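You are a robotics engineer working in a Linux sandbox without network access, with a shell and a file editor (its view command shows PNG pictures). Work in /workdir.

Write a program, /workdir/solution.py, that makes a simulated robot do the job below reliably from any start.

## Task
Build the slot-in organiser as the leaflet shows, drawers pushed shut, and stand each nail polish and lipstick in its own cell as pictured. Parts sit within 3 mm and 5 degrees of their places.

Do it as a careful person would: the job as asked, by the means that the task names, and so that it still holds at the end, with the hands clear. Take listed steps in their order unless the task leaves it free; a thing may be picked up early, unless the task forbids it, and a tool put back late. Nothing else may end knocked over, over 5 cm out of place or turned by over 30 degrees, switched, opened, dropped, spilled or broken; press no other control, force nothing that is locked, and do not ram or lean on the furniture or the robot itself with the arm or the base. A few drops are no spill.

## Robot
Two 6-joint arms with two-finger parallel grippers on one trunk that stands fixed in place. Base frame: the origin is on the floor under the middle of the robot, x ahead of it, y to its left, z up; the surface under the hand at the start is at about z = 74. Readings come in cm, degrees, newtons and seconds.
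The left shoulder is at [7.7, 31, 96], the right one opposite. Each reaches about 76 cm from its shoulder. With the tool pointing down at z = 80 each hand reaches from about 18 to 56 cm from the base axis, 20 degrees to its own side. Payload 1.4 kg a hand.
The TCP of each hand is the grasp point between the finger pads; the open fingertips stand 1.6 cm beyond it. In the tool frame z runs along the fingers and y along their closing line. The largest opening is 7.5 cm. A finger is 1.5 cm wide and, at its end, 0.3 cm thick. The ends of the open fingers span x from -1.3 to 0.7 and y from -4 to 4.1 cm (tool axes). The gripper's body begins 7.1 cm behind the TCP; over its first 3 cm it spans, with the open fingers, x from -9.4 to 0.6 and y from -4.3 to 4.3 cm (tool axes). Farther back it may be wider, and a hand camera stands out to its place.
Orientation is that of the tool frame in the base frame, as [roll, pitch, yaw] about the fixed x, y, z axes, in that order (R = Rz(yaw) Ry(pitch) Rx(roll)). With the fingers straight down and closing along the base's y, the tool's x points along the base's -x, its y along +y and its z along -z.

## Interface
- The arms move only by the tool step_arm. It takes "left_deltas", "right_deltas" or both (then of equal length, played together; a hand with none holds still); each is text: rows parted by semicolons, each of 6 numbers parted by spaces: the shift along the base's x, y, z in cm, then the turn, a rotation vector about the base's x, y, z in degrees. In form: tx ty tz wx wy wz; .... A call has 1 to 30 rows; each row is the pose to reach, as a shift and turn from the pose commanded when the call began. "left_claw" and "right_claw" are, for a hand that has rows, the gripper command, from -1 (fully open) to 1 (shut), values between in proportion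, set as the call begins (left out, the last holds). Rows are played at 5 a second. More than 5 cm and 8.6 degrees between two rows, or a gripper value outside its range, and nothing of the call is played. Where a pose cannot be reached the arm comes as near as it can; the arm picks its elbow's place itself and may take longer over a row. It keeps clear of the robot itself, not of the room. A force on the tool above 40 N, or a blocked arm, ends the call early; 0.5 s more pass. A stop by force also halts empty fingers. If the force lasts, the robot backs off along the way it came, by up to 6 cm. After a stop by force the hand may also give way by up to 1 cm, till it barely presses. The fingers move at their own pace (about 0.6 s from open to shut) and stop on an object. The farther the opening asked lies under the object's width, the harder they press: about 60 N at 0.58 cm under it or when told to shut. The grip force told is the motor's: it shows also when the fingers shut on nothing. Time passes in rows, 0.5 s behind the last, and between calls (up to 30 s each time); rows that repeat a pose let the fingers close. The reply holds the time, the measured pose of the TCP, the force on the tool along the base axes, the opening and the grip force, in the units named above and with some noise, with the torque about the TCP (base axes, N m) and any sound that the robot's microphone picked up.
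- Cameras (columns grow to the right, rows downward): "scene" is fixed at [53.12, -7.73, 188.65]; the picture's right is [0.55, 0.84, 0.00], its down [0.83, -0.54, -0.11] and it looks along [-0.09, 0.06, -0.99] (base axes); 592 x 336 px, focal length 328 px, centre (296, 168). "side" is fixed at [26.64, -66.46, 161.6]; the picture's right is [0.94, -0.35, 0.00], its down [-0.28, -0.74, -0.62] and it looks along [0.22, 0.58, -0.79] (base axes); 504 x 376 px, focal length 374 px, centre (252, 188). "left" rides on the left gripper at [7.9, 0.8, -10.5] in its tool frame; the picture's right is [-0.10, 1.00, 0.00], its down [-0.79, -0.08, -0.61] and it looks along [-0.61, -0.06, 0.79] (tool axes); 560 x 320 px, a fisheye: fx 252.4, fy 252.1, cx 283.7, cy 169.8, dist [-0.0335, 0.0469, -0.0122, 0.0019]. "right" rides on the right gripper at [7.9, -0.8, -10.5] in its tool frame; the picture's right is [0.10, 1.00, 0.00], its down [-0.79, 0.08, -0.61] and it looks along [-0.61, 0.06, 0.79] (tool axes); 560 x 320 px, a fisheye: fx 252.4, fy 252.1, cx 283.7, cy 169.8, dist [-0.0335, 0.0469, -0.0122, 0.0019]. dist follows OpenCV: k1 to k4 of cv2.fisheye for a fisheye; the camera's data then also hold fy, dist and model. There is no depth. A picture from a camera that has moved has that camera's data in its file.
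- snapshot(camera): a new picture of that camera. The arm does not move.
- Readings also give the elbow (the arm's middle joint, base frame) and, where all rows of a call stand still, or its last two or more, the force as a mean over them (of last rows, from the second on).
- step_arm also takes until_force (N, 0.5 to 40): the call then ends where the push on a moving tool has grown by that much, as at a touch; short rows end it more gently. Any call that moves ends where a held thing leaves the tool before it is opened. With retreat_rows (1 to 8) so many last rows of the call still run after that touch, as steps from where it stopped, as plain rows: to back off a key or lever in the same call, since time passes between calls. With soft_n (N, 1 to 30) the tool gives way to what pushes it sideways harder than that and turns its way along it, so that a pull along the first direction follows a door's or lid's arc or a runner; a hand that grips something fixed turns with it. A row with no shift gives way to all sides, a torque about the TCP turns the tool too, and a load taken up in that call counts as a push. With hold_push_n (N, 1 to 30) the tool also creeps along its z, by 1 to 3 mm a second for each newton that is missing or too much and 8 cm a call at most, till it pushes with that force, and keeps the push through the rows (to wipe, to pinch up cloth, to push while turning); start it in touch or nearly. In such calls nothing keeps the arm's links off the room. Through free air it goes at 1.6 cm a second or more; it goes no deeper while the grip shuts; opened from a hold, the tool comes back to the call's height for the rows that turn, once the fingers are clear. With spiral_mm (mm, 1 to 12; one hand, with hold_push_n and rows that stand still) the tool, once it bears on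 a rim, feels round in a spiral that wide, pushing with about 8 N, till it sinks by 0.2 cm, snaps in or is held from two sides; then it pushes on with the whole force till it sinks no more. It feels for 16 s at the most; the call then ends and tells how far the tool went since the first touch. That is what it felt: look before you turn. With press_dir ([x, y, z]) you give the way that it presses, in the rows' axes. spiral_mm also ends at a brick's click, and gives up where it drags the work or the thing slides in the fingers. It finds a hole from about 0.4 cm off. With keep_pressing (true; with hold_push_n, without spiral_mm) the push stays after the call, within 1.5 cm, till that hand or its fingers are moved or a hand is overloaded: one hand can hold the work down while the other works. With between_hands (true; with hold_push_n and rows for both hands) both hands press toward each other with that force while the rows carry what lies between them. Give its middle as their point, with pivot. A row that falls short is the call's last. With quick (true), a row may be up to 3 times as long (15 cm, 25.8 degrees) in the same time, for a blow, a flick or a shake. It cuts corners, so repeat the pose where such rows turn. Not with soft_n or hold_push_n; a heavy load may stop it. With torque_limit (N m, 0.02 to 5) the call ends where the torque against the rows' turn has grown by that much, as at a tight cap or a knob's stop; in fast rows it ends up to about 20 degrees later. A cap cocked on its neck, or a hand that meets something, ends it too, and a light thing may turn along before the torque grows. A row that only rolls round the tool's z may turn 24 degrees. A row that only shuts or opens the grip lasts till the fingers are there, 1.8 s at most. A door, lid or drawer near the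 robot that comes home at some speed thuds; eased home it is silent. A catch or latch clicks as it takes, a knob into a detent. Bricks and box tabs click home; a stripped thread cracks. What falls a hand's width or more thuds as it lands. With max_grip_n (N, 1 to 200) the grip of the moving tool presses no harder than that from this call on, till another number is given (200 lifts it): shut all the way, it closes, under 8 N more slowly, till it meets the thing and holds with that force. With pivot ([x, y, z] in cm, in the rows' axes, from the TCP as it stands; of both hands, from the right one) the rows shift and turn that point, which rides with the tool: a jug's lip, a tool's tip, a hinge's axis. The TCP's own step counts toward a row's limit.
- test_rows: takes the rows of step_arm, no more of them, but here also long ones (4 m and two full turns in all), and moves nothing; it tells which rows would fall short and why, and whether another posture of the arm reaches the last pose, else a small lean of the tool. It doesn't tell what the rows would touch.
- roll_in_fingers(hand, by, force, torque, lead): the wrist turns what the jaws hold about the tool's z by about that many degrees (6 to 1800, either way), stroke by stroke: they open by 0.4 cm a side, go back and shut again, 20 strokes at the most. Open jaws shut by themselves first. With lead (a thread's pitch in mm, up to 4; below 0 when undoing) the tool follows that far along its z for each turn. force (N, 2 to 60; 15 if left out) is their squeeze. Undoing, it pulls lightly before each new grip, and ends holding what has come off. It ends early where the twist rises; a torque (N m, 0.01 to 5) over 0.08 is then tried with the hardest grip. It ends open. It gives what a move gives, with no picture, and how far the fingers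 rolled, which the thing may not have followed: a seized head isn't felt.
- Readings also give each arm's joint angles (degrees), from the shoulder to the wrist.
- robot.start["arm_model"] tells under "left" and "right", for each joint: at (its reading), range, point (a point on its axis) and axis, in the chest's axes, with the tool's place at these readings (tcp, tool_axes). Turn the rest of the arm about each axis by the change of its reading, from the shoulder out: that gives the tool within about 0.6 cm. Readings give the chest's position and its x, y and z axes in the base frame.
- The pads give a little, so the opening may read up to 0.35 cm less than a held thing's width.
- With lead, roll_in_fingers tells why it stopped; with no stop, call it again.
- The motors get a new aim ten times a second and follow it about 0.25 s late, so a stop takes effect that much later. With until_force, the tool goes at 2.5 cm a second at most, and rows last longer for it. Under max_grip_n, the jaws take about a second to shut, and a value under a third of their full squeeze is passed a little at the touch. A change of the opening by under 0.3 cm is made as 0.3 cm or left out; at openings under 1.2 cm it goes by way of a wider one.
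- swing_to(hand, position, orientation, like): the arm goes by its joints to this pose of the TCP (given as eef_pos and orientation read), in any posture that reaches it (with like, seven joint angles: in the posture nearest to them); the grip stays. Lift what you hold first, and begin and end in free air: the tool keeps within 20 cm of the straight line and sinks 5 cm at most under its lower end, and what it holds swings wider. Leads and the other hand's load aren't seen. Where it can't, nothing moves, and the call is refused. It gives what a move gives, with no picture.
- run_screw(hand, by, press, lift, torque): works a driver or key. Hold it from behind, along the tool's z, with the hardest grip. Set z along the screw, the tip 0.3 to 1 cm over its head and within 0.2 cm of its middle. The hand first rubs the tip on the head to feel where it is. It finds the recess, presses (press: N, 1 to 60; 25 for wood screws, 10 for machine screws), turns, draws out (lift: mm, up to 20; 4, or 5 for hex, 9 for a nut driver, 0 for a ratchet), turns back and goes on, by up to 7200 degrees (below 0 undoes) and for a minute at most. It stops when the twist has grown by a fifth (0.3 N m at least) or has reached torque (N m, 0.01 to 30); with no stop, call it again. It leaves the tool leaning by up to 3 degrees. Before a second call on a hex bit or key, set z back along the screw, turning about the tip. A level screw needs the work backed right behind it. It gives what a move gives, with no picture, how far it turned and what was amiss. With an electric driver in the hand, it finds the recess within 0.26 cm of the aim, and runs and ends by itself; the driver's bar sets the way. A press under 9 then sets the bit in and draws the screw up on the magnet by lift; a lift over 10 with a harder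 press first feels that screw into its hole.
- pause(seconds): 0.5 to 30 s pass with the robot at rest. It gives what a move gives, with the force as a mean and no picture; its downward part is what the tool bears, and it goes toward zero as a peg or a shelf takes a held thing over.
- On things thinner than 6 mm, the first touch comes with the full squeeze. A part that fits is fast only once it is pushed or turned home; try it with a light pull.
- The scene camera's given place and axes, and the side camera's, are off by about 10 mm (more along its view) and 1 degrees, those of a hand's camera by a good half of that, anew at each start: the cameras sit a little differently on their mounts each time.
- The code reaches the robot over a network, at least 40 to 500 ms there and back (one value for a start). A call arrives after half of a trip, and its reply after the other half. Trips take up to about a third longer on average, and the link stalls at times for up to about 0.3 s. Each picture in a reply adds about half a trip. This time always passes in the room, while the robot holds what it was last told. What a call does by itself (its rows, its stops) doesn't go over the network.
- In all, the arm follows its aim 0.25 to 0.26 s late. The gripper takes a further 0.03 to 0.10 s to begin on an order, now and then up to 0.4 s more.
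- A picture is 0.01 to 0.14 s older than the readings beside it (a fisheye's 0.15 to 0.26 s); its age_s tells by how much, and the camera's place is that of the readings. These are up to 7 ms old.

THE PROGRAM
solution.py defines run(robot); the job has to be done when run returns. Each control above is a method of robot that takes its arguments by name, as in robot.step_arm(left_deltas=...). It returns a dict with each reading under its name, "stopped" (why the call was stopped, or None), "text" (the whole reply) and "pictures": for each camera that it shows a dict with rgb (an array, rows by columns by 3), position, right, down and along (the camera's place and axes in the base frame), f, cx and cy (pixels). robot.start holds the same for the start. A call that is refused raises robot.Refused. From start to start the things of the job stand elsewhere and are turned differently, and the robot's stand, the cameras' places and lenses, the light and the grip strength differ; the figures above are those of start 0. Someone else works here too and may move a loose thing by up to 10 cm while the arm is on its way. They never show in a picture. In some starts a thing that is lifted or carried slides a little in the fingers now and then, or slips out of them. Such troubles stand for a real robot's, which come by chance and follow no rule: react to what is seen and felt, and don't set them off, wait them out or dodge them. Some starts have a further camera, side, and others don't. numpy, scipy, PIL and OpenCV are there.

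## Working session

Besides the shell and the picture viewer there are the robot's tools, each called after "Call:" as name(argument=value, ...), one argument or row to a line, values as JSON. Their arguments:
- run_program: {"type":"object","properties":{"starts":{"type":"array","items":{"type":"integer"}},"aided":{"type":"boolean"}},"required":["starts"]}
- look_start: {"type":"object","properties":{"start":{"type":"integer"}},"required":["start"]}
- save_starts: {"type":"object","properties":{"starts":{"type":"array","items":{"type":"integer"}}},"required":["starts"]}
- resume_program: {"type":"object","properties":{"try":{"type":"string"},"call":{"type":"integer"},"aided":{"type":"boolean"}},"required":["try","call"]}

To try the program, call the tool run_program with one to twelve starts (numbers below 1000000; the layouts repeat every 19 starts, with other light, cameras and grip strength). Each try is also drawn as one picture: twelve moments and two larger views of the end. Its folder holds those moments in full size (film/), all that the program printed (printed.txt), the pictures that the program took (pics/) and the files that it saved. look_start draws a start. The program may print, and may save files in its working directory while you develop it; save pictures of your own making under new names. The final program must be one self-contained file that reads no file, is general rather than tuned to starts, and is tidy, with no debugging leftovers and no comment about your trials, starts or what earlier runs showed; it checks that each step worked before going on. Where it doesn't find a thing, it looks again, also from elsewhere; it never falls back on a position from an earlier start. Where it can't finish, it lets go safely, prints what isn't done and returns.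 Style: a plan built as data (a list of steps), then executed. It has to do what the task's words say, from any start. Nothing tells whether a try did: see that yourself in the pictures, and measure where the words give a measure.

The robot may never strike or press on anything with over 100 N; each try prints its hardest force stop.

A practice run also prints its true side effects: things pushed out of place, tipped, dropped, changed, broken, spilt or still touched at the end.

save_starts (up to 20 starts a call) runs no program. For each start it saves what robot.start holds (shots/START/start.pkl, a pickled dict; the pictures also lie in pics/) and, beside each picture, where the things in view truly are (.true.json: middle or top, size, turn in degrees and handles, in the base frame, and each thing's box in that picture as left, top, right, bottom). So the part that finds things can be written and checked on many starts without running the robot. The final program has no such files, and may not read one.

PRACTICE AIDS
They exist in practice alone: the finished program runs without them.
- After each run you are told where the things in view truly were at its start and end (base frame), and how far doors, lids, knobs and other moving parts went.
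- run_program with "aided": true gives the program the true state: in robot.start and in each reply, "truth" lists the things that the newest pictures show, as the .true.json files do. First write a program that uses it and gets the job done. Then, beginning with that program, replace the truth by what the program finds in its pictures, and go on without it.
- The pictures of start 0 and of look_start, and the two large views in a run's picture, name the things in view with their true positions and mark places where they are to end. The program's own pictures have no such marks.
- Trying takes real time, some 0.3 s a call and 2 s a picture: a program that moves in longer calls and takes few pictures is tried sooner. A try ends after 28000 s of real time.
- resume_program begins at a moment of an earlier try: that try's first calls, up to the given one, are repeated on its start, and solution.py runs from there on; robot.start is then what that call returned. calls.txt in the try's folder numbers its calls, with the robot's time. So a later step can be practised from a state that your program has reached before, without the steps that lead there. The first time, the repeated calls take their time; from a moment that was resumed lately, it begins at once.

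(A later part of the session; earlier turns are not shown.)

```bash
cd /workdir; cat src/60_world.py src/65_find.py
```

```text
# ----------------------------------------------------------------------------------------------
# What is known of the room, and the robot's moves and looks in it
# ----------------------------------------------------------------------------------------------

TABLE, LONGEST_ROW = 74.0, (4.8, 8.3)

# How far a thing may lie from where it is taken to be: deviations along and about its axes.
ROUGH = np.array([1.2, 1.2, 0.05, 0.2, 0.2, 4.0])
STANDING = np.array([0.3, 0.3, 0.05, 0.2, 0.2, 2.0])
IN_HAND = np.array([0.4, 0.05, 0.4, 1.2, 4.0, 1.0])
RUNNING = np.array([0.1, 0.8, 0.03, 0.2, 0.1, 1.0])
LET_GO = np.array([0.15, 0.15, 0.25, 1.5, 1.5, 1.0])
SEATED = np.array([0.03, 0.03, 0.03, 0.3, 0.1, 0.1])
DENSITY = {"wood": 0.65, "white": 1.15, "rose": 1.0}


class Failed(Exception):
    """A step that did not work out."""


class Blocked(Failed):
    """A move that the robot did not finish."""


class Thing:
    """A part: loose in the room, or riding at a pose on a hand or on the base."""

    def __init__(self, name, shape):
        self.name, self.shape = name, shape
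        self.on, self.at, self.spread = None, None, np.zeros(6)
        self.pivot = np.eye(4)
        self.attempts = 0
        low, high = shape.hull
        self.middle = (low + high) / 2
        self.weight = DENSITY.get(shape.material, 0.8) * np.prod(np.diff(shape.boxes, axis=1), -1).sum() / 100
        self.balls = np.vstack([self._filled(b) for b in ([shape.hull] if isinstance(shape, Solid) else shape.boxes)])

    @staticmethod
    def _filled(b):
        radius = min(0.75, (b[1] - b[0]).min() / 2)
        marks = [np.linspace(low + radius, high - radius, math.ceil((high - low - 2 * radius) / 1.6 - 1e-6) + 1)
                 for low, high in b.T]
        return np.array([(*point, radius) for point in itertools.product(*marks)])

    @property
    def T(self):
        return self.at if self.on is None else self.on.T @ self.at

    @property
    def centre(self):
        return apply(self.T, self.middle)

    @property
    def held(self):
        return isinstance(self.on, Arm)

    def rides_on(self, other):
        return self.on is other or isinstance(self.on, Thing) and self.on.rides_on(other)

    def put(self, on, at, spread, pivot=None):
        self.on, self.at, self.spread = on, np.array(at), np.array(spread, float)
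        self.pivot = np.eye(4) if pivot is None else pivot


def gaps_to_boxes(balls, T, boxes):
    """The distance from each ball to the boxes of something that stands at T."""
    points = apply(inv(T), balls[:, :3])[:, None]
    beyond = np.maximum(boxes[:, 0] - points, points - boxes[:, 1])
    distance = np.linalg.norm(np.maximum(beyond, 0), axis=-1) + np.minimum(beyond.max(-1), 0)
    return distance.min(1) - balls[:, 3]


def gaps_to_balls(a, b):
    return (cdist(a[:, :3], b[:, :3]) - b[:, 3]).min(1) - a[:, 3]


class World:
    def __init__(self, robot):
        self.robot = robot
        self.left, self.right = self.arms = [Arm(name, robot.start) for name in ("left", "right")]
        self.things = {name: Thing(name, shape) for name, shape in SHAPES.items()}
        self.fixtures, self.top, self.tints, self.scene_shift = [], None, {}, np.zeros(3)
        self.site, self.rack_home, self.rack_near, self.kept_free = None, None, None, np.zeros((0, 4))

    def __getitem__(self, name):
        return self.things[name]

    def other(self, arm):
        return self.left if arm is self.right else self.right

    def known(self):
        return [thing for thing in self.things.values() if thing.at is not None]

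    def trays(self):
        return [thing for thing in self.known() if thing.shape in (TRAY, RACK)]

    def small(self):
        """The bottles and drawers that stand about."""
        return [thing for thing in self.known() if thing.on is None and thing.name in POLISHES + LIPSTICKS + DRAWERS]

    def near(self, point, count=6, reach=22.0):
        """The things that stand next to a point."""
        things = [thing for thing in self.known() if not thing.held]
        far = {thing: gaps_to_boxes(np.r_[point, 0][None], thing.T, thing.shape.hull[None])[0] for thing in things}
        return [thing for thing in sorted(things, key=far.get)[:count] if far[thing] < reach]

    def floor(self, point):
        """The height of what a thing stands on at a point."""
        on_tray = any((np.abs(apply(inv(tray.T), point)[:2]) < tray.shape.hull[1, :2]).all() for tray in self.trays())
        return TABLE + TRAY_FLOOR * on_tray

    def on_table(self, points):
        """How far points lie inside the table's edge."""
        return -(points[..., :2] @ self.top[:, :2].T + self.top[:, 2]).max(-1)

    def play(self, arm, readings, push=(0, 0, 0), spot=(0, 0, 0), rest=0, claw=None, nudges=()):
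        """Takes a hand through readings, one for each row, while its push changes to the one given; nudges add
        to the push row by row."""
        shares = np.r_[np.minimum(1, np.arange(1, len(readings) + 1) / min(len(readings), 5)), np.ones(rest)][:, None]
        pushes, spots = arm.push + shares * (push - arm.push), arm.spot + shares * (spot - arm.spot)
        pushes[:len(nudges)] += np.reshape(nudges, (-1, 3))
        rows = [arm.sent]
        for T in map(arm.command, list(readings) + [readings[-1]] * rest, pushes, spots):
            count = 1 + int(max(np.array(apart(rows[-1], T)) / LONGEST_ROW))
            rows += [blend(rows[-1], T, (k + 1) / count) for k in range(count)]
        arm.push, arm.spot, arm.aim = np.array(push, float), np.array(spot, float), readings[-1]
        for first in range(1, len(rows), 30):
            self._send(arm, rows[first:first + 30], claw)

    def _send(self, arm, rows, claw):
        deltas = [np.r_[T[:3, 3] - arm.sent[:3, 3], rotvec(T[:3, :3] @ arm.sent[:3, :3].T)] for T in rows]
        arguments = {arm.name + "_deltas": ";".join(" ".join(f"{v:.4f}" for v in row) for row in deltas)}
        if claw is not None:
            arguments[arm.name + "_claw"] = claw
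        reply = self.robot.step_arm(**arguments)
        for each in self.arms:
            each.take(reply)
        arm.sent = rows[-1]
        if reply["stopped"] or "as far as the arm can" in reply["text"]:
            arm.aim, arm.push, arm.trim = arm.read.copy(), np.zeros(3), np.zeros(3)
            arm.sent = arm.read.copy() if reply["stopped"] else arm.command(arm.read, arm.push, arm.spot)
            raise Blocked(reply["stopped"] or f"the {arm.name} arm could not go on")

    def move(self, arm, poses, pace=1.0, turning=4.0, rest=2, **pushing):
        """Moves a hand through true poses, on straight lines."""
        self.play(arm, paced(arm.aim, [arm.reading(T) for T in poses], pace, turning), rest=rest, **pushing)

    def glide(self, arm, poses, pace=1.0, turning=4.0, learning=0.5):
        """Moves a hand through free air, and learns by how much it misses its aim."""
        self.move(arm, poses, pace, turning, rest=3)
        miss = arm.aim[:3, 3] - arm.read[:3, 3]
        if np.linalg.norm(miss) > 1.4:
            self.move(arm, [shift(z=2) @ arm.T], 0.6)
            raise Failed(f"something is in the way of the {arm.name} hand")
        arm.trim = np.clip(arm.trim + learning * miss, -0.7, 0.7)

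    def relax(self, arm):
        """Lets a hand stay where it has got to, without pushing."""
        self.play(arm, [blend(arm.aim, arm.read, share) for share in (0.5, 1)], rest=1)

    def grip(self, arm, opening):
        """Sets the fingers to an opening; at 0 they shut on what is between them."""
        if not opening or abs(opening - arm.opening) > 0.3:
            claw = float(np.clip(1 - 2 * opening / 7.55, -1, 1))
            self.play(arm, [arm.aim], arm.push, arm.spot, rest=1 if opening > arm.opening else 3, claw=claw)

    def picture(self, camera, balance=False):
        picture = Picture(self.robot.snapshot(camera=camera)["pictures"][camera])
        if balance:
            self.tints.setdefault(camera, []).extend(table_tint(picture))
        if self.tints.get(camera):
            picture.balance(np.median(self.tints[camera], 0))
        return picture

    def calibrate(self, arm, pictures):
        """Finds where a hand's camera sits, from the outline of its fingers at given openings."""
        node, tool, fit = Node(arm.given_mount), Node(np.eye(4)), Fit()
        fit.tie(node, None, arm.given_mount, [0.55, 0.55, 0.55, 0.45, 0.45, 0.45])
        for picture, opening in pictures:
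            fit.see(Body(picture, node), [Body(Fingers(opening), tool)])
        fit.sweep(40).sweep(10).refine()
        arm.mount = node.T
        return fit.support()[0] > 0.8

    def gaps(self, balls, but=()):
        """For each ball the distance (up to 5) to the table, the trunk, the fixtures and what no hand holds."""
        least = np.minimum(np.minimum(balls[:, 2] - balls[:, 3] - TABLE, trunk_gaps(balls, balls[:, 3]) + 0.5), 5.0)
        for thing in self.known() + self.fixtures:
            if thing not in but and not thing.held:
                T = thing.T
                close = gaps_to_boxes(balls, T, thing.shape.hull[None]) < least
                least[close] = np.minimum(least[close], gaps_to_boxes(balls[close], T, thing.shape.boxes))
        return least

    def room(self, poses, balls, but=()):
        """The least gap that balls riding on each of many poses leave to what stands about."""
        points = np.swapaxes(poses[:, :3, :3] @ balls[:, :3].T, 1, 2) + poses[:, None, :3, 3]
        every = np.c_[points.reshape(-1, 3), np.tile(balls[:, 3], len(poses))]
        return self.gaps(every, but).reshape(len(poses), len(balls)).min(1)

    def look(self, arms, things):
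        """Takes a picture with each of these hands and fits the hands and these things to them."""
        return sighting(self, {arm: self.hand_picture(arm) for arm in arms}, things)

    def hand_picture(self, arm, balance=False):
        picture = self.picture(arm.name, balance)
        arm.read = picture.T @ inv(arm.given_mount)
        return picture


class Sight:
    """Pictures of the hands' cameras taken at one moment, and what they tell about hands and things. With `wider`
    over 1, the hands and what they hold are sought farther from where they are taken to be."""

    def __init__(self, world, pictures, things, wider=1.0):
        self.world, self.wider = world, wider
        self.things = [thing for thing in things if thing.at is not None]
        self.nodes = {each: Node(each.T) for each in world.arms + world.known()}
        self.views = {arm: Body(picture, self.nodes[arm], arm.mount) for arm, picture in pictures.items()}
        self.bodies = {thing: Body(thing.shape, self.nodes[thing]) for thing in world.known()}
        near = [thing for thing in world.known() if thing not in self.things
                and any(np.linalg.norm(thing.centre - other.centre) < 22 for other in self.things)]
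        self.screens = [self.bodies[thing] for thing in near]
        self.screens += [Body(Gripper(arm.opening), self.nodes[arm]) for arm in world.arms]
        self.last, self.alone, self.shown, self.strays = None, {}, {}, []

    def _see(self, fit, arms, things, bodies=None):
        rest = [self.bodies[thing] for thing in self.things if thing not in things]
        for arm in arms:
            fit.see(self.views[arm], bodies or [self.bodies[thing] for thing in things], rest + self.screens)
        return fit

    def _sweep(self, fit, mover, radius, tries):
        """Sweeps for a hand or a thing, and takes along what rides on it."""
        before = self.nodes[mover].T
        for reach in (radius, 20)[:1 + (radius > 45)]:
            fit.sweep(round(reach), tries)
        for thing in self.bodies:
            if thing.rides_on(mover):
                self.nodes[thing].T = self.nodes[mover].T @ inv(before) @ self.nodes[thing].T

    def _spread(self, thing):
        if thing in self.strays:
            return ROUGH * (1.2, 1.2, 1, 1, 1, 1.5)
        return np.maximum(thing.spread, IN_HAND * self.wider / 1.5) if thing.held and self.wider > 1 else thing.spread

    def _tie(self, fit, thing):
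        fit.tie(self.nodes[thing], self.nodes.get(thing.on), thing.at, self._spread(thing), thing.pivot)

    def _sweep_hand(self, arm):
        standing = [thing for thing in self.things if not thing.held]
        loose = min([thing.spread[:2].max() for thing in standing if thing.on is None], default=0.0)
        spread = arm.spread(self.wider) + rotated(np.diag([loose, loose, 0, 0, 0, loose * 2]) ** 2, arm.read[:3, :3].T)
        size, fit = math.sqrt(np.diag(spread) @ [1, 1, 1, 0.1, 0.1, 0.1] / 3), Fit()
        fit.tie(self.nodes[arm], None, arm.T, spread)
        self._see(fit, [arm], standing)
        if arm.holds in self.things:
            held = Body(arm.holds.shape, self.nodes[arm], inv(self.nodes[arm].T) @ self.nodes[arm.holds].T)
            self._see(fit, [other for other in self.views if other is not arm], [arm.holds], [held])
        if size > 0.1:
            self._sweep(fit, arm, min(70, 8 + 30 * size), 1200 if self.wider == 1 else 3600)

    def _sweep_thing(self, thing, arms):
        spread, fit = self._spread(thing), Fit()
        size = spread[:3].max() + 0.1 * spread[3:].max()
        if size > 0.35:
            self._tie(fit, thing)
            self._sweep(self._see(fit, arms, [thing]), thing, min(40, 6 + 20 * size), 600)

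    def fit(self):
        """Sweeps for each hand, then for each uncertain thing, and refines all together. A loose thing that does not
        show among others that do is sought farther off."""
        for arm in sorted(self.views, key=lambda each: each.holds is not None):
            if arm.holds in self.things and len(self.views) > 1:
                self._sweep_thing(arm.holds, [arm])
            self._sweep_hand(arm)
        for thing in self.things:
            if thing.held or len(self.things) > 1:
                self._sweep_thing(thing, self.views)
        self.settle()
        if any(self.sure(thing, 30) for thing in self.things if not thing.held):
            self.strays = [thing for thing in self.things
                           if thing.on is None and self.shown[thing][0] < 0.5 and self.shown[thing][1] > 20]
        for thing in self.strays:
            self._sweep_thing(thing, self.views)
        return self.settle() if self.strays else self

    def settle(self):
        self.last = fit = Fit()
        for arm in self.views:
            fit.tie(self.nodes[arm], None, arm.T, arm.spread(self.wider))
        for thing in self.things:
            self._tie(fit, thing)
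        self._see(fit, self.views, self.things).refine()
        self.alone = {thing: fit.support(self.bodies[thing]) for thing in self.things}
        for thing in self.things:
            shares, pieces = np.array([self.alone[each] for each in self.things if each is thing or each.rides_on(thing)]).T
            self.shown[thing] = (shares @ pieces / max(pieces.sum(), 1e-6), pieces.sum())
        return self

    def borne_out(self):
        """How well the worst of the pictures, and what the hands hold, agree with the fit."""
        shares = [self.last.support(view=view) for view in self.views.values()]
        shares += [self.shown[thing] for thing in self.things if thing.held]
        return min([share for share, pieces in shares if pieces > 15], default=0.0)

    def merit(self):
        """By how many pieces the fit is borne out rather than not."""
        share, pieces = self.last.support()
        return (share - 0.45) * pieces

    def sure(self, thing, pieces=15):
        """Whether a thing, with what it carries, showed where it was fitted."""
        least = (0.5 if isinstance(thing.shape, Round) else 0.58) + 0.1 * (thing in self.strays)
        return (np.array([self.shown[thing], self.alone[thing]]) > [(least, pieces), (0.7, 40)]).all(1).any()

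    def placed(self, arm):
        """Whether the pictures tell where a hand is: by what it sees, or by what it is seen to hold."""
        shares = [self.last.support(self.bodies[thing], self.views[arm]) for thing in self.things if not thing.held]
        shares += [self.last.support(self.bodies[arm.holds], view) for other, view in self.views.items()
                   if arm.holds in self.things and other is not arm and self.placed(other)]
        return self.last.support(view=self.views[arm])[0] > 0.45 and any(s > 0.62 and n > 15 for s, n in shares)

    def adopt(self):
        """Takes over the hands and the things that were well seen."""
        for arm in filter(self.placed, self.views):
            arm.learn(self.nodes[arm].T, self.last.doubt(self.nodes[arm]))
        for thing in filter(self.sure, self.things):
            node = self.nodes[thing]
            thing.at = node.T if thing.on is None else inv(self.nodes[thing.on].T) @ node.T
            if thing.on is None:
                left = np.sqrt(np.diag(self.last.doubt(node)))
                thing.spread = np.minimum(self._spread(thing), np.maximum(left, [0.1, 0.1, 0.03, 0.1, 0.1, 0.4]))
            elif thing.held and len(self.views) > 1:
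                thing.spread = np.minimum(thing.spread, IN_HAND / 2.5)
        return self


def sighting(world, pictures, things):
    """The best fit to some pictures; one that agrees with nothing is left out."""
    sight = Sight(world, pictures, things).fit()
    if sight.borne_out() < 0.68:
        wide = Sight(world, pictures, things, 2.5).fit()
        sight = wide if wide.last.support()[0] > sight.last.support()[0] + 0.04 else sight
    good = {arm: picture for arm, picture in pictures.items() if arm.holds or sight.placed(arm)}
    return sighting(world, good, things) if 0 < len(good) < len(pictures) else sight


# ----------------------------------------------------------------------------------------------
# Finding things in a whole picture
# ----------------------------------------------------------------------------------------------

WORK_AREA = box(20, 85, -80, 70, 0, 0)[:, :2]
TABLE_COLOUR = np.array([138.0, 150.0, 147.0], np.float32)


def table_tint(picture):
    """How the table's colour in a picture differs from its true one; nothing if little of the table shows."""
    spots = apply(inv(picture.T), list(itertools.product(range(38, 80), range(-70, 70), [TABLE])))
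    pixels = picture.project(spots)
    colours = picture.colours(pixels[picture.inside(pixels) & (spots[:, 2] > 1)])
    colours = colours[(colours.max(1) > 80) & (colours[:, 0] < 1.15 * colours[:, 1])]
    if len(colours) < 500:
        return []
    usual = np.median(colours, 0)
    for _ in range(6):
        ratio = np.log((colours + 1) / (usual + 1))
        level = ratio.mean(1)
        weight = np.exp(-((ratio - level[:, None]) ** 2).sum(1) / 0.06**2 - (level / 0.35) ** 2) + 1e-9
        usual = weight @ colours / weight.sum()
    return [(usual / TABLE_COLOUR).astype(np.float32)]


def disc(radius):
    return cv2.getStructuringElement(cv2.MORPH_ELLIPSE, (2 * radius + 1,) * 2)


class Search:
    """One picture taken from a known place, and the parts of it that are hidden or already accounted for."""

    def __init__(self, world, picture, T):
        self.world, self.picture, self.T, self.back = world, picture, T, inv(T)
        self.view = Body(picture, Node(T))
        self.pixels = np.stack(np.meshgrid(*map(np.arange, picture.size)), -1)
        ground = self.ground(self.pixels, TABLE + 2)[..., :2]
        self.area = picture.inside(self.pixels, 1) & ((ground > WORK_AREA[0]) & (ground < WORK_AREA[1])).all(-1)
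        self.screens = [Body(Gripper(arm.opening), Node(arm.T)) for arm in world.arms]
        self.hidden, self.taken = ~picture.inside(self.pixels, 1), np.zeros(self.area.shape, bool)
        for arm, screen in zip(world.arms, self.screens):
            for lump in screen.what.lumps:
                self.hidden |= self.mask(apply(arm.T, lump.points), 2)
            for ball in arm.balls(arm.T, arm.opening):
                if ball[3] > 2 and np.linalg.norm(ball[:3] - T[:3, 3]) > 18:
                    self.hidden |= self.mask(ball[:3] + 0.75 * ball[3] * corners(box(-1, 1, -1, 1, -1, 1)))

    def ground(self, pixels, height):
        """Where the rays of pixels meet a level plane."""
        rays = self.picture.rays(pixels) @ self.T[:3, :3].T
        return self.T[:3, 3] + rays * (height - self.T[2, 3]) / np.minimum(rays[..., 2:], -0.05)

    def figure(self, points):
        """The outline, in pixels, of the convex body round points of the room."""
        P = apply(self.back, points)
        if self.picture.fisheye:
            P = ((P[:, None] + P) / 2).reshape(-1, 3)
        P = P[P[:, 2] > 0.5]
        return cv2.convexHull(self.picture.project(P).astype(np.float32))[:, 0] if len(P) > 2 else None

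    def mask(self, points, wider=0):
        mask, figure = np.zeros(self.area.shape, np.uint8), self.figure(points)
        if figure is not None:
            cv2.fillConvexPoly(mask, np.rint(np.clip(figure, -3000, 3000)).astype(np.int32), 1)
        return cv2.dilate(mask, disc(wider)) > 0

    def claim(self, thing):
        points = thing.shape.skin if isinstance(thing.shape, Round) else corners(thing.shape.hull)
        if thing in self.world.fixtures:
            points = (thing.shape.skin - thing.middle) * (0.8, 0.8, 0.6) + thing.middle
            points = points[ConvexHull(points).vertices]
        self.taken |= self.mask(apply(thing.T, points), 1)

    def from_above(self, image, height):
        """An image of the picture laid out on a level plane: one cell for each centimetre of x and y."""
        spots = np.stack(np.meshgrid(np.arange(100), np.arange(200) - 100, [height], indexing="ij"), -1)[:, :, 0]
        P = apply(self.back, spots)
        pixels = self.picture.project(P)
        shown = self.picture.inside(pixels, 1) & (P[..., 2] > 1)
        return np.uint8(shown & (self.picture.colours(pixels, np.float32(image * ~self.hidden)) > 0.5))

    def table(self):
        """The cells of the table that show bare."""
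        bare = cv2.morphologyEx(self.from_above(likeness("table", self.picture.rgb), TABLE), cv2.MORPH_OPEN, disc(1))
        patches, count = ndimage.label(bare)
        large = 1 + np.flatnonzero(ndimage.sum(bare, patches, range(1, count + 1)) > 150)
        return np.argwhere(np.isin(patches, large)) - (0, 100)

    def fixtures(self):
        """Boxes round the large pale things on the table."""
        rgb = self.picture.rgb
        pale = (rgb.max(-1) > 100) & (likeness("table", rgb) < 0.3) & (likeness("wood", rgb) < 0.6) & ~self.taken
        cells = self.from_above(pale & (likeness("rose", rgb) < 0.5), TABLE + 3)
        cells *= self.world.on_table(np.moveaxis(np.indices(cells.shape), 0, -1) - (0, 100)) > 2
        cells = cv2.morphologyEx(cv2.morphologyEx(cells, cv2.MORPH_OPEN, disc(1)), cv2.MORPH_CLOSE, disc(2))
        found = []
        for outline in cv2.findContours(cells, cv2.RETR_EXTERNAL, cv2.CHAIN_APPROX_SIMPLE)[0]:
            if cv2.contourArea(outline) > 150:
                filled = np.argwhere(cv2.fillConvexPoly(np.zeros_like(cells), cv2.convexHull(outline), 1)) - (0, 100)
                strips = [filled[filled[:, 0] // 3 == row] for row in np.unique(filled[:, 0] // 3)]
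                boxes = [np.c_[[strip.min(0) - 0.5, strip.max(0) + 0.5], [0, 11]] for strip in strips]
                found.append(Thing("fixture", Solid("white", boxes, spacing=9)))
                found[-1].put(None, shift(z=TABLE), np.zeros(6))
        return found

    def guesses(self, thing, stances):
        """Poses at which the thing's figure fills a patch of its colour, the best first, with their merits."""
        unknown = self.hidden | self.taken
        like = seeds = np.float32(likeness(thing.shape.material, self.picture.rgb) * ~unknown)
        if thing.shape.material == "dark":
            like = np.float32((1 - likeness("table", self.picture.rgb)) * ~unknown)
        inner = np.where(unknown, np.float32(0.4), like)
        patches, _ = ndimage.label(ndimage.binary_dilation((seeds > 0.5) & self.area))
        found = []
        for index, place in enumerate(ndimage.find_objects(patches), 1):
            patch = self.pixels[place][(patches[place] == index) & (seeds[place] > 0.5)]
            for stance, yaws in stances:
                found += self._laid(thing, stance, yaws, patch, inner, like)
        return sorted(found, key=lambda guess: -guess[0])

    def _laid(self, thing, stance, yaws, patch, inner, like):
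        middle = apply(stance, thing.shape.skin.mean(0))
        centre = self.ground(patch.mean(0), TABLE + middle[2])
        rim = max(2, round(0.8 * self.picture.f[0] / np.linalg.norm(centre - self.T[:3, 3])))
        found = []
        for yaw in yaws:
            T = flat(*centre, yaw) @ pose(-middle) @ stance
            figure = self.figure(apply(T, thing.shape.skin))
            if figure is None or not 0.15 < len(patch) / (cv2.contourArea(figure) + 1) < 8:
                continue
            corner = np.floor(figure.min(0)).astype(int) - rim
            size = np.ceil(figure.max(0)).astype(int) + rim + 1 - corner
            stencil = np.zeros(size[::-1], np.uint8)
            cv2.fillConvexPoly(stencil, np.rint((figure - corner) * 16).astype(np.int32), 1, shift=4)
            ring = cv2.dilate(stencil, disc(rim)) - stencil
            play = np.abs(np.ptp(patch, axis=0) - np.ptp(figure, axis=0)).astype(int) // 2 + 2 * rim + size // 6
            merit = 0
            for image, kernel, sign in ((inner, cv2.erode(stencil, np.ones((2, 2))), 1), (like, ring, -1)):
                window = cv2.warpAffine(image, np.c_[np.eye(2), play - corner], tuple((size + 2 * play).tolist()))
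                merit += sign * cv2.matchTemplate(window, np.float32(kernel / max(1, kernel.sum())), cv2.TM_CCORR)
            _, best, _, at = cv2.minMaxLoc(merit)
            found.append((best, pose(self.ground(patch.mean(0) + at - play, centre[2]) - centre) @ T))
        return found

    def fitted(self, thing, T):
        """A resting pose drawn onto the picture's edges, and the share of its edges that the picture bears out."""
        if thing.shape.material != "dark":
            middle = apply(T, thing.middle)
            rise = self.world.floor(middle) - TABLE
            T = pose((middle - self.T[:3, 3]) * rise / (middle[2] - self.T[2, 3])) @ T
        node, fit = Node(T), Fit()
        fit.tie(node, None, T, [0.6, 0.6, 0.02, 0.1, 0.1, 5], pose(thing.middle, T[:3, :3].T))
        fit.see(self.view, [Body(thing.shape, node)], self.screens)
        fit.sweep(8, 300).refine()
        return node.T, fit.support()[0]

    def find(self, thing, stances, near=None, within=1e3):
        """The best pose for a thing with its merit (2 at best), or None."""
        tried = []
        for merit, T in self.guesses(thing, stances):
            if merit < 0.3 or len(tried) > 3:
                break
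            close = near is None or np.linalg.norm(apply(T, thing.middle)[:2] - near[:2]) < within
            if close and all(max(apart(T, U) / np.array([2, 25])) > 1 for _, U, _ in tried):
                fitted, support = self.fitted(thing, T)
                tried.append((merit + support, T, fitted))
        return max(tried, key=lambda each: each[0])[::2] if tried else None

    def share(self, material, thing):
        """Where the pixels of a material lie that show on a tray, in the tray's axes."""
        shown = self.mask(apply(thing.T, thing.shape.skin)) & ~self.hidden & (likeness(material, self.picture.rgb) > 0.5)
        return apply(inv(thing.T), self.ground(self.pixels[shown], TABLE + 3))

    def sample(self, thing, T, points):
        """The colours at points of a thing that stands at T, or None if they are mostly out of sight."""
        P = apply(self.back @ T, points)
        pixels = self.picture.project(P)
        shown = self.picture.inside(pixels) & (P[:, 2] > 1) & ~thing.shape.hides(apply(inv(T), self.T[:3, 3]), points)
        shown &= self.picture.colours(pixels, np.float32(self.hidden)) < 0.1
        for other in self.world.near(T[:3, 3]):
            if other is not thing:
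                shown &= ~other.shape.hides(apply(inv(other.T), self.T[:3, 3]), apply(inv(other.T) @ T, points))
        return self.picture.colours(pixels[shown]) if shown.mean() > 0.3 else None

    def facing(self, thing, T):
        """How well the picture agrees that a thing faces as it does at T, by its knob, label or groove; 0 if these
        are out of sight."""
        along = np.linspace(-1, 1, 20)[:, None] * (1, 0, 0)
        if thing.shape is DRAWER:
            mark, plain = 0.4 * along + (0, -4.5, 2.92), 0.5 * along + 2.2 * np.sign(along) + (0, -4.5, 2.92)
        elif thing.shape is DECK:
            mark, plain = 2.6 * along + (0, -4.72, 2.3), 1.5 * along + 5.5 * np.sign(along) + (0, -4.72, 2.3)
        else:
            mark, plain = (8 * along + (0, y, BASE_TOP + 0.02) for y in (GROOVE_Y, GROOVE_Y + 1.2))
        mark, plain = self.sample(thing, T, mark), self.sample(thing, T, plain)
        if mark is None or plain is None:
            return 0.0
        if thing.shape is DRAWER:
            return likeness("wood", mark).mean() - likeness("wood", plain).mean() - 0.2
        return 0.85 - np.median(mark[:, 0]) / np.median(plain[:, 0])
```

```bash
cd /workdir; cat src/70_grasp.py src/72_motion.py src/75_survey.py
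```

```text
# ----------------------------------------------------------------------------------------------
# Ways to hold each kind of part
# ----------------------------------------------------------------------------------------------


def grasp(point, yaw=0.0, lean=0.0, slant=0.0):
    """The tool's pose with the fingertips at a point. At yaw 0 the fingers close along y; they lean in the plane
    of their pads and slant out of it."""
    return pose(point) @ turn(z=yaw) @ turn(x=slant) @ turn(y=lean) @ DOWN @ shift(z=-TIP)


class Grasps:
    """The grasps of one kind of part. Each spot is (point, yaw, cost); turns are those that leave the part alike."""

    def __init__(self, shape, spots, width, opening, slant=0, turns=(0,), ease=1.0):
        self.width, self.opening = width, opening
        bulk = hand_balls(opening)[hand_balls(opening)[:, 3] > 1]
        rows = [(point, yaw + flip, lean, cost + (lean / 18) ** 2)
                for point, yaw, cost in spots for flip in (0, 180)[:1 + (len(turns) < 3)] for lean in range(-40, 41, 5)]
        rows = [row for row in rows if gaps_to_boxes(moved(grasp(*row[:3]), bulk), np.eye(4), shape.boxes).min() > 0.6]
        slants = np.linspace(-slant, slant, 9 if slant else 1)
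        self.points, self.costs = np.array([row[0] for row in rows]), np.array([row[3] for row in rows])
        self.held = np.array([grasp(*row[:3]) for row in rows])
        self.taken = np.array([[grasp(*row[:3], angle) for angle in slants] for row in rows])
        self.slant_costs = (slants / 7) ** 2 / ease
        self.turns = np.array([turn(z=angle) for angle in turns])


def along_top(xs, z):
    return [((x, 0, z), 0, 0.15 * abs(x)) for x in xs]


BOTH_WAYS, ALL_ROUND = (0, 180), range(0, 360, 15)
GRASPS = {shape: Grasps(shape, *ways) for shape, *ways in [
    (BACK, along_top((-6, -3, 0, 3, 6), 4.0), 0.6, 2.4, 12, BOTH_WAYS),
    (SIDE, along_top((-2.5, 0, 1.2), 4.0), 0.6, 2.4, 12),
    (LONG, along_top((-6.5, -2.2, 2.2, 6.5), 1.8), 0.4, 2.0, 12, BOTH_WAYS),
    (SHORT, along_top((-2.1, 2.1), 1.9), 0.4, 2.0, 12, BOTH_WAYS),
    (DECK, [((x, -4.3, 1.7), 0, 0.4 * abs(x)) for x in (-2.2, 0, 2.2)], 0.8, 2.8, 36, (0,), 6),
    (DRAWER, [((0, -3.17, 3.15), 0, 0)], 0.3, 2.4, 24, (0,), 3),
    (BASE, [((0, y, BASE_TOP), 90, 0.1 * abs(y)) for y in (-3.5, -0.7, 2.2)], 0.4, 2.0, 16),
    (RACK, [((0, RAILS["middle divider"][2], TRAY_FLOOR), 0, 0)], 1.4, 3.0, 16),
    *[(SHAPES[name], [((0, 0, 5.8), 0, 0)], 1.48, 3.6, 0, ALL_ROUND) for name in POLISHES],
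    *[(SHAPES[name], [((0, 0, 5.2), 0, 0)], 2.2, 4.0, 0, ALL_ROUND) for name in LIPSTICKS]]}

# A way to carry a part: the arm, the grasp, and the part's turn and the slant as it is taken and its turn as it is set.
Hold = collections.namedtuple("Hold", "cost arm index take slant give")


def strain(arm, poses, lift=0.0, margin=0.7):
    """How much it costs an arm to be at true poses, and above them by a lift; infinite where it cannot."""
    slack = arm.slack(arm.reading(poses))
    if lift:
        slack = np.minimum(slack, arm.slack(arm.reading(shift(z=lift) @ poses)))
    return np.where(slack > margin, 2.0 / np.maximum(slack, 0.1) ** 2, np.inf)


def taking(arm, shape, T):
    """The costs of taking a part that stands at one pose or many, by turn, grasp and slant."""
    ways = GRASPS[shape]
    return strain(arm, T[..., None, None, None, :, :] @ (ways.turns[:, None, None] @ ways.taken), 2) + ways.slant_costs


def giving(arm, shape, frames, courses):
    """The costs of bringing a part along the easiest of some courses (lists of offsets from one frame or many), by
    turn and grasp."""
    ways = GRASPS[shape]
    held = ways.turns[:, None] @ ways.held
    return np.min([np.max([strain(arm, frames[..., None, None, :, :] @ (at @ held)) for at in course], 0)
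                   for course in courses], 0)


def crowding(world, costs, poses, opening, but):
    """Adds to finite costs for a hand that comes close to other things; infinite where it touches them."""
    costs, finite = costs.copy(), np.isfinite(costs)
    if finite.any():
        gap = world.room(poses[finite], hand_balls(opening), but)
        costs[finite] += np.where(gap > 0.1, 0.8 / np.maximum(gap, 0.1), np.inf)
    return costs


def choose(world, thing, frame, courses, but=(), arms=None):
    """The best way to carry a thing from where it stands along a course in a frame, or None."""
    ways, holds, but = GRASPS[thing.shape], [], [thing, *but]
    for arm in arms or world.arms:
        take, give = taking(arm, thing.shape, thing.T), giving(arm, thing.shape, frame, courses)
        rough = take.min((0, 2)) + give.min(0) + ways.costs
        idle = np.argsort(rough)[min(40, np.isfinite(rough).sum()):]
        take[:, idle], give[:, idle] = np.inf, np.inf
        take = crowding(world, take, thing.T @ ways.turns[:, None, None] @ ways.taken, ways.opening, but)
        give = crowding(world, give, frame @ courses[0][-1] @ ways.turns[:, None] @ ways.held, ways.width + 1.2, but)
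        total = take.min((0, 2)) + give.min(0) + ways.costs
        index = np.argmin(total)
        turned, slant = np.unravel_index(np.argmin(take[:, index]), take[:, index].shape)
        holds.append(Hold(total[index], arm, index, ways.turns[turned], slant, ways.turns[np.argmin(give[:, index])]))
    best = min(holds, key=lambda hold: hold.cost)
    return best if np.isfinite(best.cost) else None


# ----------------------------------------------------------------------------------------------
# Ways through the room, and places to look from
# ----------------------------------------------------------------------------------------------

LIFTS = sorted(itertools.product((0, 4, 8, 13, 19), repeat=2), key=sum)
ARMS_APART = 6.0
AIMS = np.array([turn(z=bearing) @ turn(y=tilt) @ turn(z=roll) @ DOWN for bearing in range(0, 360, 20)
                 for tilt in (10, 25, 40, 55, 70, 82) for roll in range(0, 360, 30)])


class NoWay(Failed):
    """A move that was not begun, for want of a clear way."""


def by_joints(arm, waypoints):
    """True poses, a few degrees of the joints apart, through some waypoints."""
    joints = [np.clip(arm.solve(arm.reading(T))[0], *LIMITS.T) for T in waypoints]
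    poses = []
    for a, b in zip(joints, joints[1:]):
        count = math.ceil(np.abs((b - a) / (3, 3, 3, 5, 5, 8)).max() - 1e-3)
        poses += [arm.true(arm.links(q)[0]) for q in np.linspace(a, b, count + 1)[1:]]
    return poses or [waypoints[-1]]


def between_arms(world, arm, poses):
    """The gap to the other arm at each pose."""
    other = world.other(arm)
    balls = other.laden(other.T)
    return np.array([gaps_to_balls(arm.laden(T), balls).min() for T in poses])


def detours(arm, start, goal):
    """Waypoints to try between two poses: lifts first, then the tucked posture, then ways round at random."""
    def beside(T, way):
        return arm.within_reach(pose(way) @ T) if np.any(way) else T

    for up, down in LIFTS:
        yield [beside(start, up * UP), beside(goal, down * UP)]
    tucked = np.r_[arm.solve(arm.aim)[0][0] / 2 + arm.solve(goal)[0][0] / 2, REST[1:]]
    for lift in (0, 5, 12):
        yield [beside(start, lift * UP), arm.true(arm.links(tucked)[0]), beside(goal, lift * UP)]
    for first, second in np.random.default_rng(0).normal(5 * UP, 7, (50, 2, 3)):
        yield [beside(start, first), beside(goal, second * (0.5, 0.5, 1))]


def route(world, arm, goal, alone):
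    """The lowest way to a pose that keeps well clear of everything, or else the clearest; None if all touch."""
    def gaps(poses):
        gap = world.gaps(np.vstack([arm.laden(T) for T in poses])).reshape(len(poses), -1).min(1)
        return gap if alone else np.minimum(gap, between_arms(world, arm, poses) - ARMS_APART + 2.5)

    start, best = arm.true(arm.aim), (-np.inf, None)
    ends = gaps([start, goal])
    for count, way in enumerate(detours(arm, start, goal)):
        if best[0] > 0 or best[1] and count > len(LIFTS) + 2:
            break
        poses = by_joints(arm, [start, *way, goal])
        gone = cdist([T[:3, 3] for T in poses], [start[:3, 3], goal[:3, 3]])
        gap, wanted = gaps(poses), np.minimum(2.5, (ends + 0.3 * gone).min(1)) - 0.25
        if (gap > np.minimum(0.4, wanted)).all() and (gap - wanted).min() > best[0]:
            best = ((gap - wanted).min(), poses)
    return best[1]


def travel(world, arm, goal):
    """Takes a hand to a pose by a clear way; an empty other hand makes room."""
    other = world.other(arm)
    poses = route(world, arm, goal, alone=not other.holds and not resting(other))
    if poses and not other.holds and between_arms(world, arm, poses).min() < ARMS_APART:
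        rest(world, other)
    if not poses:
        raise NoWay(f"no clear way for the {arm.name} hand")
    arm.trim *= 0.5
    world.glide(arm, poses, 3.0, 7.0, learning=0)


def resting(arm):
    return np.abs(arm.joints - REST).max() < 5


def rest(world, arm):
    if not resting(arm):
        poses = route(world, arm, arm.true(arm.links(REST)[0]), alone=False)
        if not poses:
            raise NoWay(f"no clear way back for the {arm.name} hand")
        world.move(arm, poses, 3.0, 7.0, rest=2)


def make_room(world, arm, poses):
    """Sends the other hand to its rest if it is close to where this one is going to work."""
    if not world.other(arm).holds and between_arms(world, arm, poses).min() < ARMS_APART + 2:
        rest(world, world.other(arm))


def vantages(world, arm, points, far=24.0, height=50.0, across=None, spare=()):
    """Poses, with their costs, from which a hand's camera sees points from about this far and this many degrees
    above, if it can along a level direction, and that leave room for the other hand at some spare poses."""
    target, other, hand = points.mean(0), world.other(arm), hand_balls(OPEN)
    poses = np.vstack([pose(target) @ AIMS @ shift(0.45 * d - 7.9, 0, 10.5 - 0.89 * d)
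                       for d in far + np.array([-3, 2, 8, 15])])
    sight, joints = target - (poses @ arm.mount)[:, :3, 3], arm.solve(poses)[0]
    distance = np.linalg.norm(sight, axis=1)
    costs = strain(arm, poses) + np.abs(distance - far) / 6 + np.abs(joints[:, 5] - arm.joints[5]) / 200
    costs += ((np.arcsin(-sight[:, 2] / distance) / RAD - height) / 20) ** 2 + np.maximum(joints[:, 0] - 45, 0) / 10
    if across is not None:
        costs += 2.5 * (1 - np.abs(unit(sight[:, :2]) @ unit(across[:2])))
    screens = [(thing.shape, thing.T) for thing in world.near(target, 10)]
    order, busy, found = np.argsort(costs)[:np.isfinite(costs).sum()], np.zeros((0, 4)), []
    if other.holds or len(spare):
        screens.append((Gripper(other.opening), other.T))
        busy = np.vstack([other.laden(T) for T in [other.T, *spare]])
        for ball in hand[hand[:, 3] > 2]:
            spots = np.c_[poses[order, :3, :3] @ ball[:3] + poses[order, :3, 3], np.full(len(order), ball[3])]
            order = order[gaps_to_balls(spots, busy) > ARMS_APART + 0.5]
    for k in order[:400][world.room(poses[order[:400]], hand) > 3]:
        if len(found) < 60 and not (len(busy) and gaps_to_balls(arm.balls(poses[k], OPEN), busy).min() < ARMS_APART + 0.5):
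            eye = (poses[k] @ arm.mount)[:3, 3]
            hidden = np.any([shape.hides(apply(inv(T), eye), apply(inv(T), points)) for shape, T in screens], 0)
            found.append((costs[k] + 5 * np.mean(hidden), arm, poses[k]))
    return found


def look_from(world, arms, points, **wishes):
    """Takes the hand that does it best to a place from which it sees points."""
    places, tried = [place for arm in arms for place in vantages(world, arm, points, **wishes)], []
    for _, arm, T in sorted(places, key=lambda place: place[0]):
        if len(tried) < 6 and all(apart(T, U)[0] > 6 for U in tried):
            tried.append(T)
            try:
                travel(world, arm, T)
            except (NoWay, Blocked):
                continue
            if not arm.holds:
                world.grip(arm, OPEN)
            return arm
    raise NoWay("there is no place to look from")


# ----------------------------------------------------------------------------------------------
# Finding the things
# ----------------------------------------------------------------------------------------------

FOUND = 1.0


def stances(thing):
    """The ways in which a thing may rest, each with the yaws at which its outline differs."""
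    if isinstance(thing.shape, Round):
        return [(np.eye(4), [0])]
    return [(np.eye(4), range(0, 90 if thing.shape is DRAWER else 180, 10))]


def top_points(thing):
    return apply(thing.T, corners(thing.shape.hull)[1::2] * (1.02, 1.02, 1.05))


def searching(world, picture, T, but=()):
    """A search in which the things already known are accounted for."""
    search = Search(world, picture, T)
    for thing in world.known() + world.fixtures:
        if thing.shape not in (TRAY, RACK) and not any(thing is other or thing.rides_on(other) for other in but):
            search.claim(thing)
    return search


def pick_out(search, thing, least=FOUND, **where):
    """Looks for a thing in a picture, and takes over its pose if it shows well enough."""
    merit, T = search.find(thing, stances(thing), **where) or (0, None)
    if merit > least:
        thing.put(None, T, ROUGH)
        search.claim(thing)
    return merit > least


def alike(thing, T):
    """The poses at which a thing has the same outline as at T."""
    middle, steps = ((0, 0.79, 0), 90) if thing.shape is DRAWER else ((0, 0, 0), 180)
    return [T @ about(middle, (0, 0, angle)) for angle in range(0, 360, steps)]


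def read_scene(world):
    """Finds the table, the trays, what else stands there and the parts in the fixed camera's picture."""
    picture = world.picture("scene", balance=True)
    search, rack, tray = Search(world, picture, picture.T), world["rack"], world["tray"]
    world.top = ConvexHull(search.table()).equations
    if not (pick_out(search, rack, 0.6) and pick_out(search, tray, 0.6)):
        raise Failed("the trays are not to be seen")
    if len(search.share("wood", rack)) > len(search.share("wood", tray)):
        rack.at, tray.at = tray.at, rack.at
    if np.sum(search.share("white", rack)[:, 1]) < 0:
        rack.at = rack.at @ turn(z=180)
    for name, (_, x, y) in RAILS.items():
        world[name].put(rack, shift(x, y, TRAY_FLOOR), [0.3, 0.15, 0.03, 2.0, 0.2, 0.5])
    world.fixtures = search.fixtures()
    search = searching(world, picture, picture.T, but=[world[name] for name in RAILS])
    pick_out(search, world["deck"], near=tray.centre, within=20)
    for thing in world.things.values():
        if thing.at is None:
            pick_out(search, thing)


def inspect(world, thing, height=52):
    """Looks at a thing whose place is roughly known with a hand's camera, and finds where and which way round it
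    stands. Gives the search in that picture, or None if the thing does not show there."""
    far, before = 22 + 0.4 * np.ptp(thing.shape.hull, axis=0).max(), thing.at
    arm = look_from(world, [arm for arm in world.arms if not arm.holds], top_points(thing), far=far, height=height,
                    across=thing.T[:3, 1] if thing.shape is DECK else None)
    picture = world.hand_picture(arm, balance=True)
    riders = [other for other in world.known() if other.rides_on(thing)]
    search = Search(world, picture, arm.T @ arm.mount)
    for other in world.known():
        if other is not thing and other.shape is thing.shape:
            search.claim(other)
    figure = Thing(thing.name, BUILT) if world["deck"].on is thing else thing
    found, sights = search.find(figure, stances(thing), near=thing.centre, within=14), []
    for T in [before] + [min(alike(thing, T), key=lambda each: apart(each, before)[1]) for T in (found or ())[1:]]:
        thing.put(None, T, ROUGH)
        sight = sighting(world, {arm: picture}, [thing] + riders)
        sights.append((sight.merit(), T, sight))
    _, thing.at, sight = max(sights, key=lambda each: each[0])
    if thing.shape in (BASE, DECK, DRAWER) and not riders:
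        search, poses = Search(world, picture, sight.views[arm].T), alike(thing, sight.nodes[thing].T)
        marks = np.array([search.facing(thing, T) for T in poses])
        if marks.max() < 0.08 and np.sort(marks)[-2] > -0.08:
            thing.at = before
            return None
        sight.nodes[thing].T = thing.at = poses[np.argmax(marks)]
    earlier = min(alike(thing, before), key=lambda each: apart(each, thing.at)[1])
    if (np.array(apart(earlier, thing.at)) < (5, 10)).all():
        thing.put(None, earlier, ROUGH / (1, 1, 1, 1, 1, 4))
    if not sight.settle().settle().adopt().sure(thing):
        thing.put(None, before, ROUGH)
        return None
    return searching(world, picture, arm.T @ arm.mount)


def searches(world, thing):
    """Searches for a thing: in the fixed camera's picture, then with the hands all over the table."""
    free = [arm for arm in world.arms if not arm.holds]
    for arm in free:
        rest(world, arm)
    picture = world.picture("scene")
    yield searching(world, picture, pose(world.scene_shift) @ picture.T, but=[thing])
    spots = np.array([(x, y, TABLE + 2) for x in (36, 56) for y in range(-60, 61, 20)])
    for spot in sorted(spots, key=lambda each: 0 if thing.at is None else np.linalg.norm(each - thing.centre)):
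        try:
            arm = look_from(world, free, spot + corners(box(-8, 8, -8, 8, 0, 0)), far=32, height=60)
        except NoWay:
            continue
        picture = world.hand_picture(arm)
        sighting(world, {arm: picture}, world.near(spot, 8)).adopt()
        yield searching(world, picture, arm.T @ arm.mount, but=[thing])


def locate(world, thing):
    """Finds a loose thing: near where it is taken to be, or else anywhere. Gives the search that showed it."""
    for height in (52, 35, 70) if thing.at is not None else ():
        search = inspect(world, thing, height)
        if search:
            return search
    for search in searches(world, thing):
        search = pick_out(search, thing) and (inspect(world, thing) or inspect(world, thing, 35))
        if search:
            return search
    raise Failed(f"the {thing.name} is nowhere to be seen")


def survey(world):
    """Sets up the cameras and finds every part."""
    for arm in world.arms:
        if not world.calibrate(arm, [(arm.lens, arm.opening)]):
            world.calibrate(arm, [(world.picture(arm.name), arm.opening)])
        world.move(arm, by_joints(arm, [arm.T, arm.links(REST)[0]]), 3.0, 7.0)
    read_scene(world)
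    seen, shifts = [], []
    for thing in map(world.things.get, ["rack", "deck", "base"] + DRAWERS):
        before = None if thing in seen or thing.at is None else thing.centre
        search = locate(world, thing)
        seen.append(thing)
        if before is not None:
            shifts.append((thing.centre - before + world.scene_shift) * (1, 1, 0))
        change, world.scene_shift = np.median(shifts, 0) - world.scene_shift, np.median(shifts, 0)
        world.top[:, 2] -= world.top[:, :2] @ change[:2]
        for other in world.known() + world.fixtures:
            if other not in seen and other.on is None:
                other.at = pose(change) @ other.at
        for other in world.things.values():
            if other.at is None and pick_out(search, other):
                seen.append(other)
    for thing in world.things.values():
        if thing.at is None:
            locate(world, thing)
```

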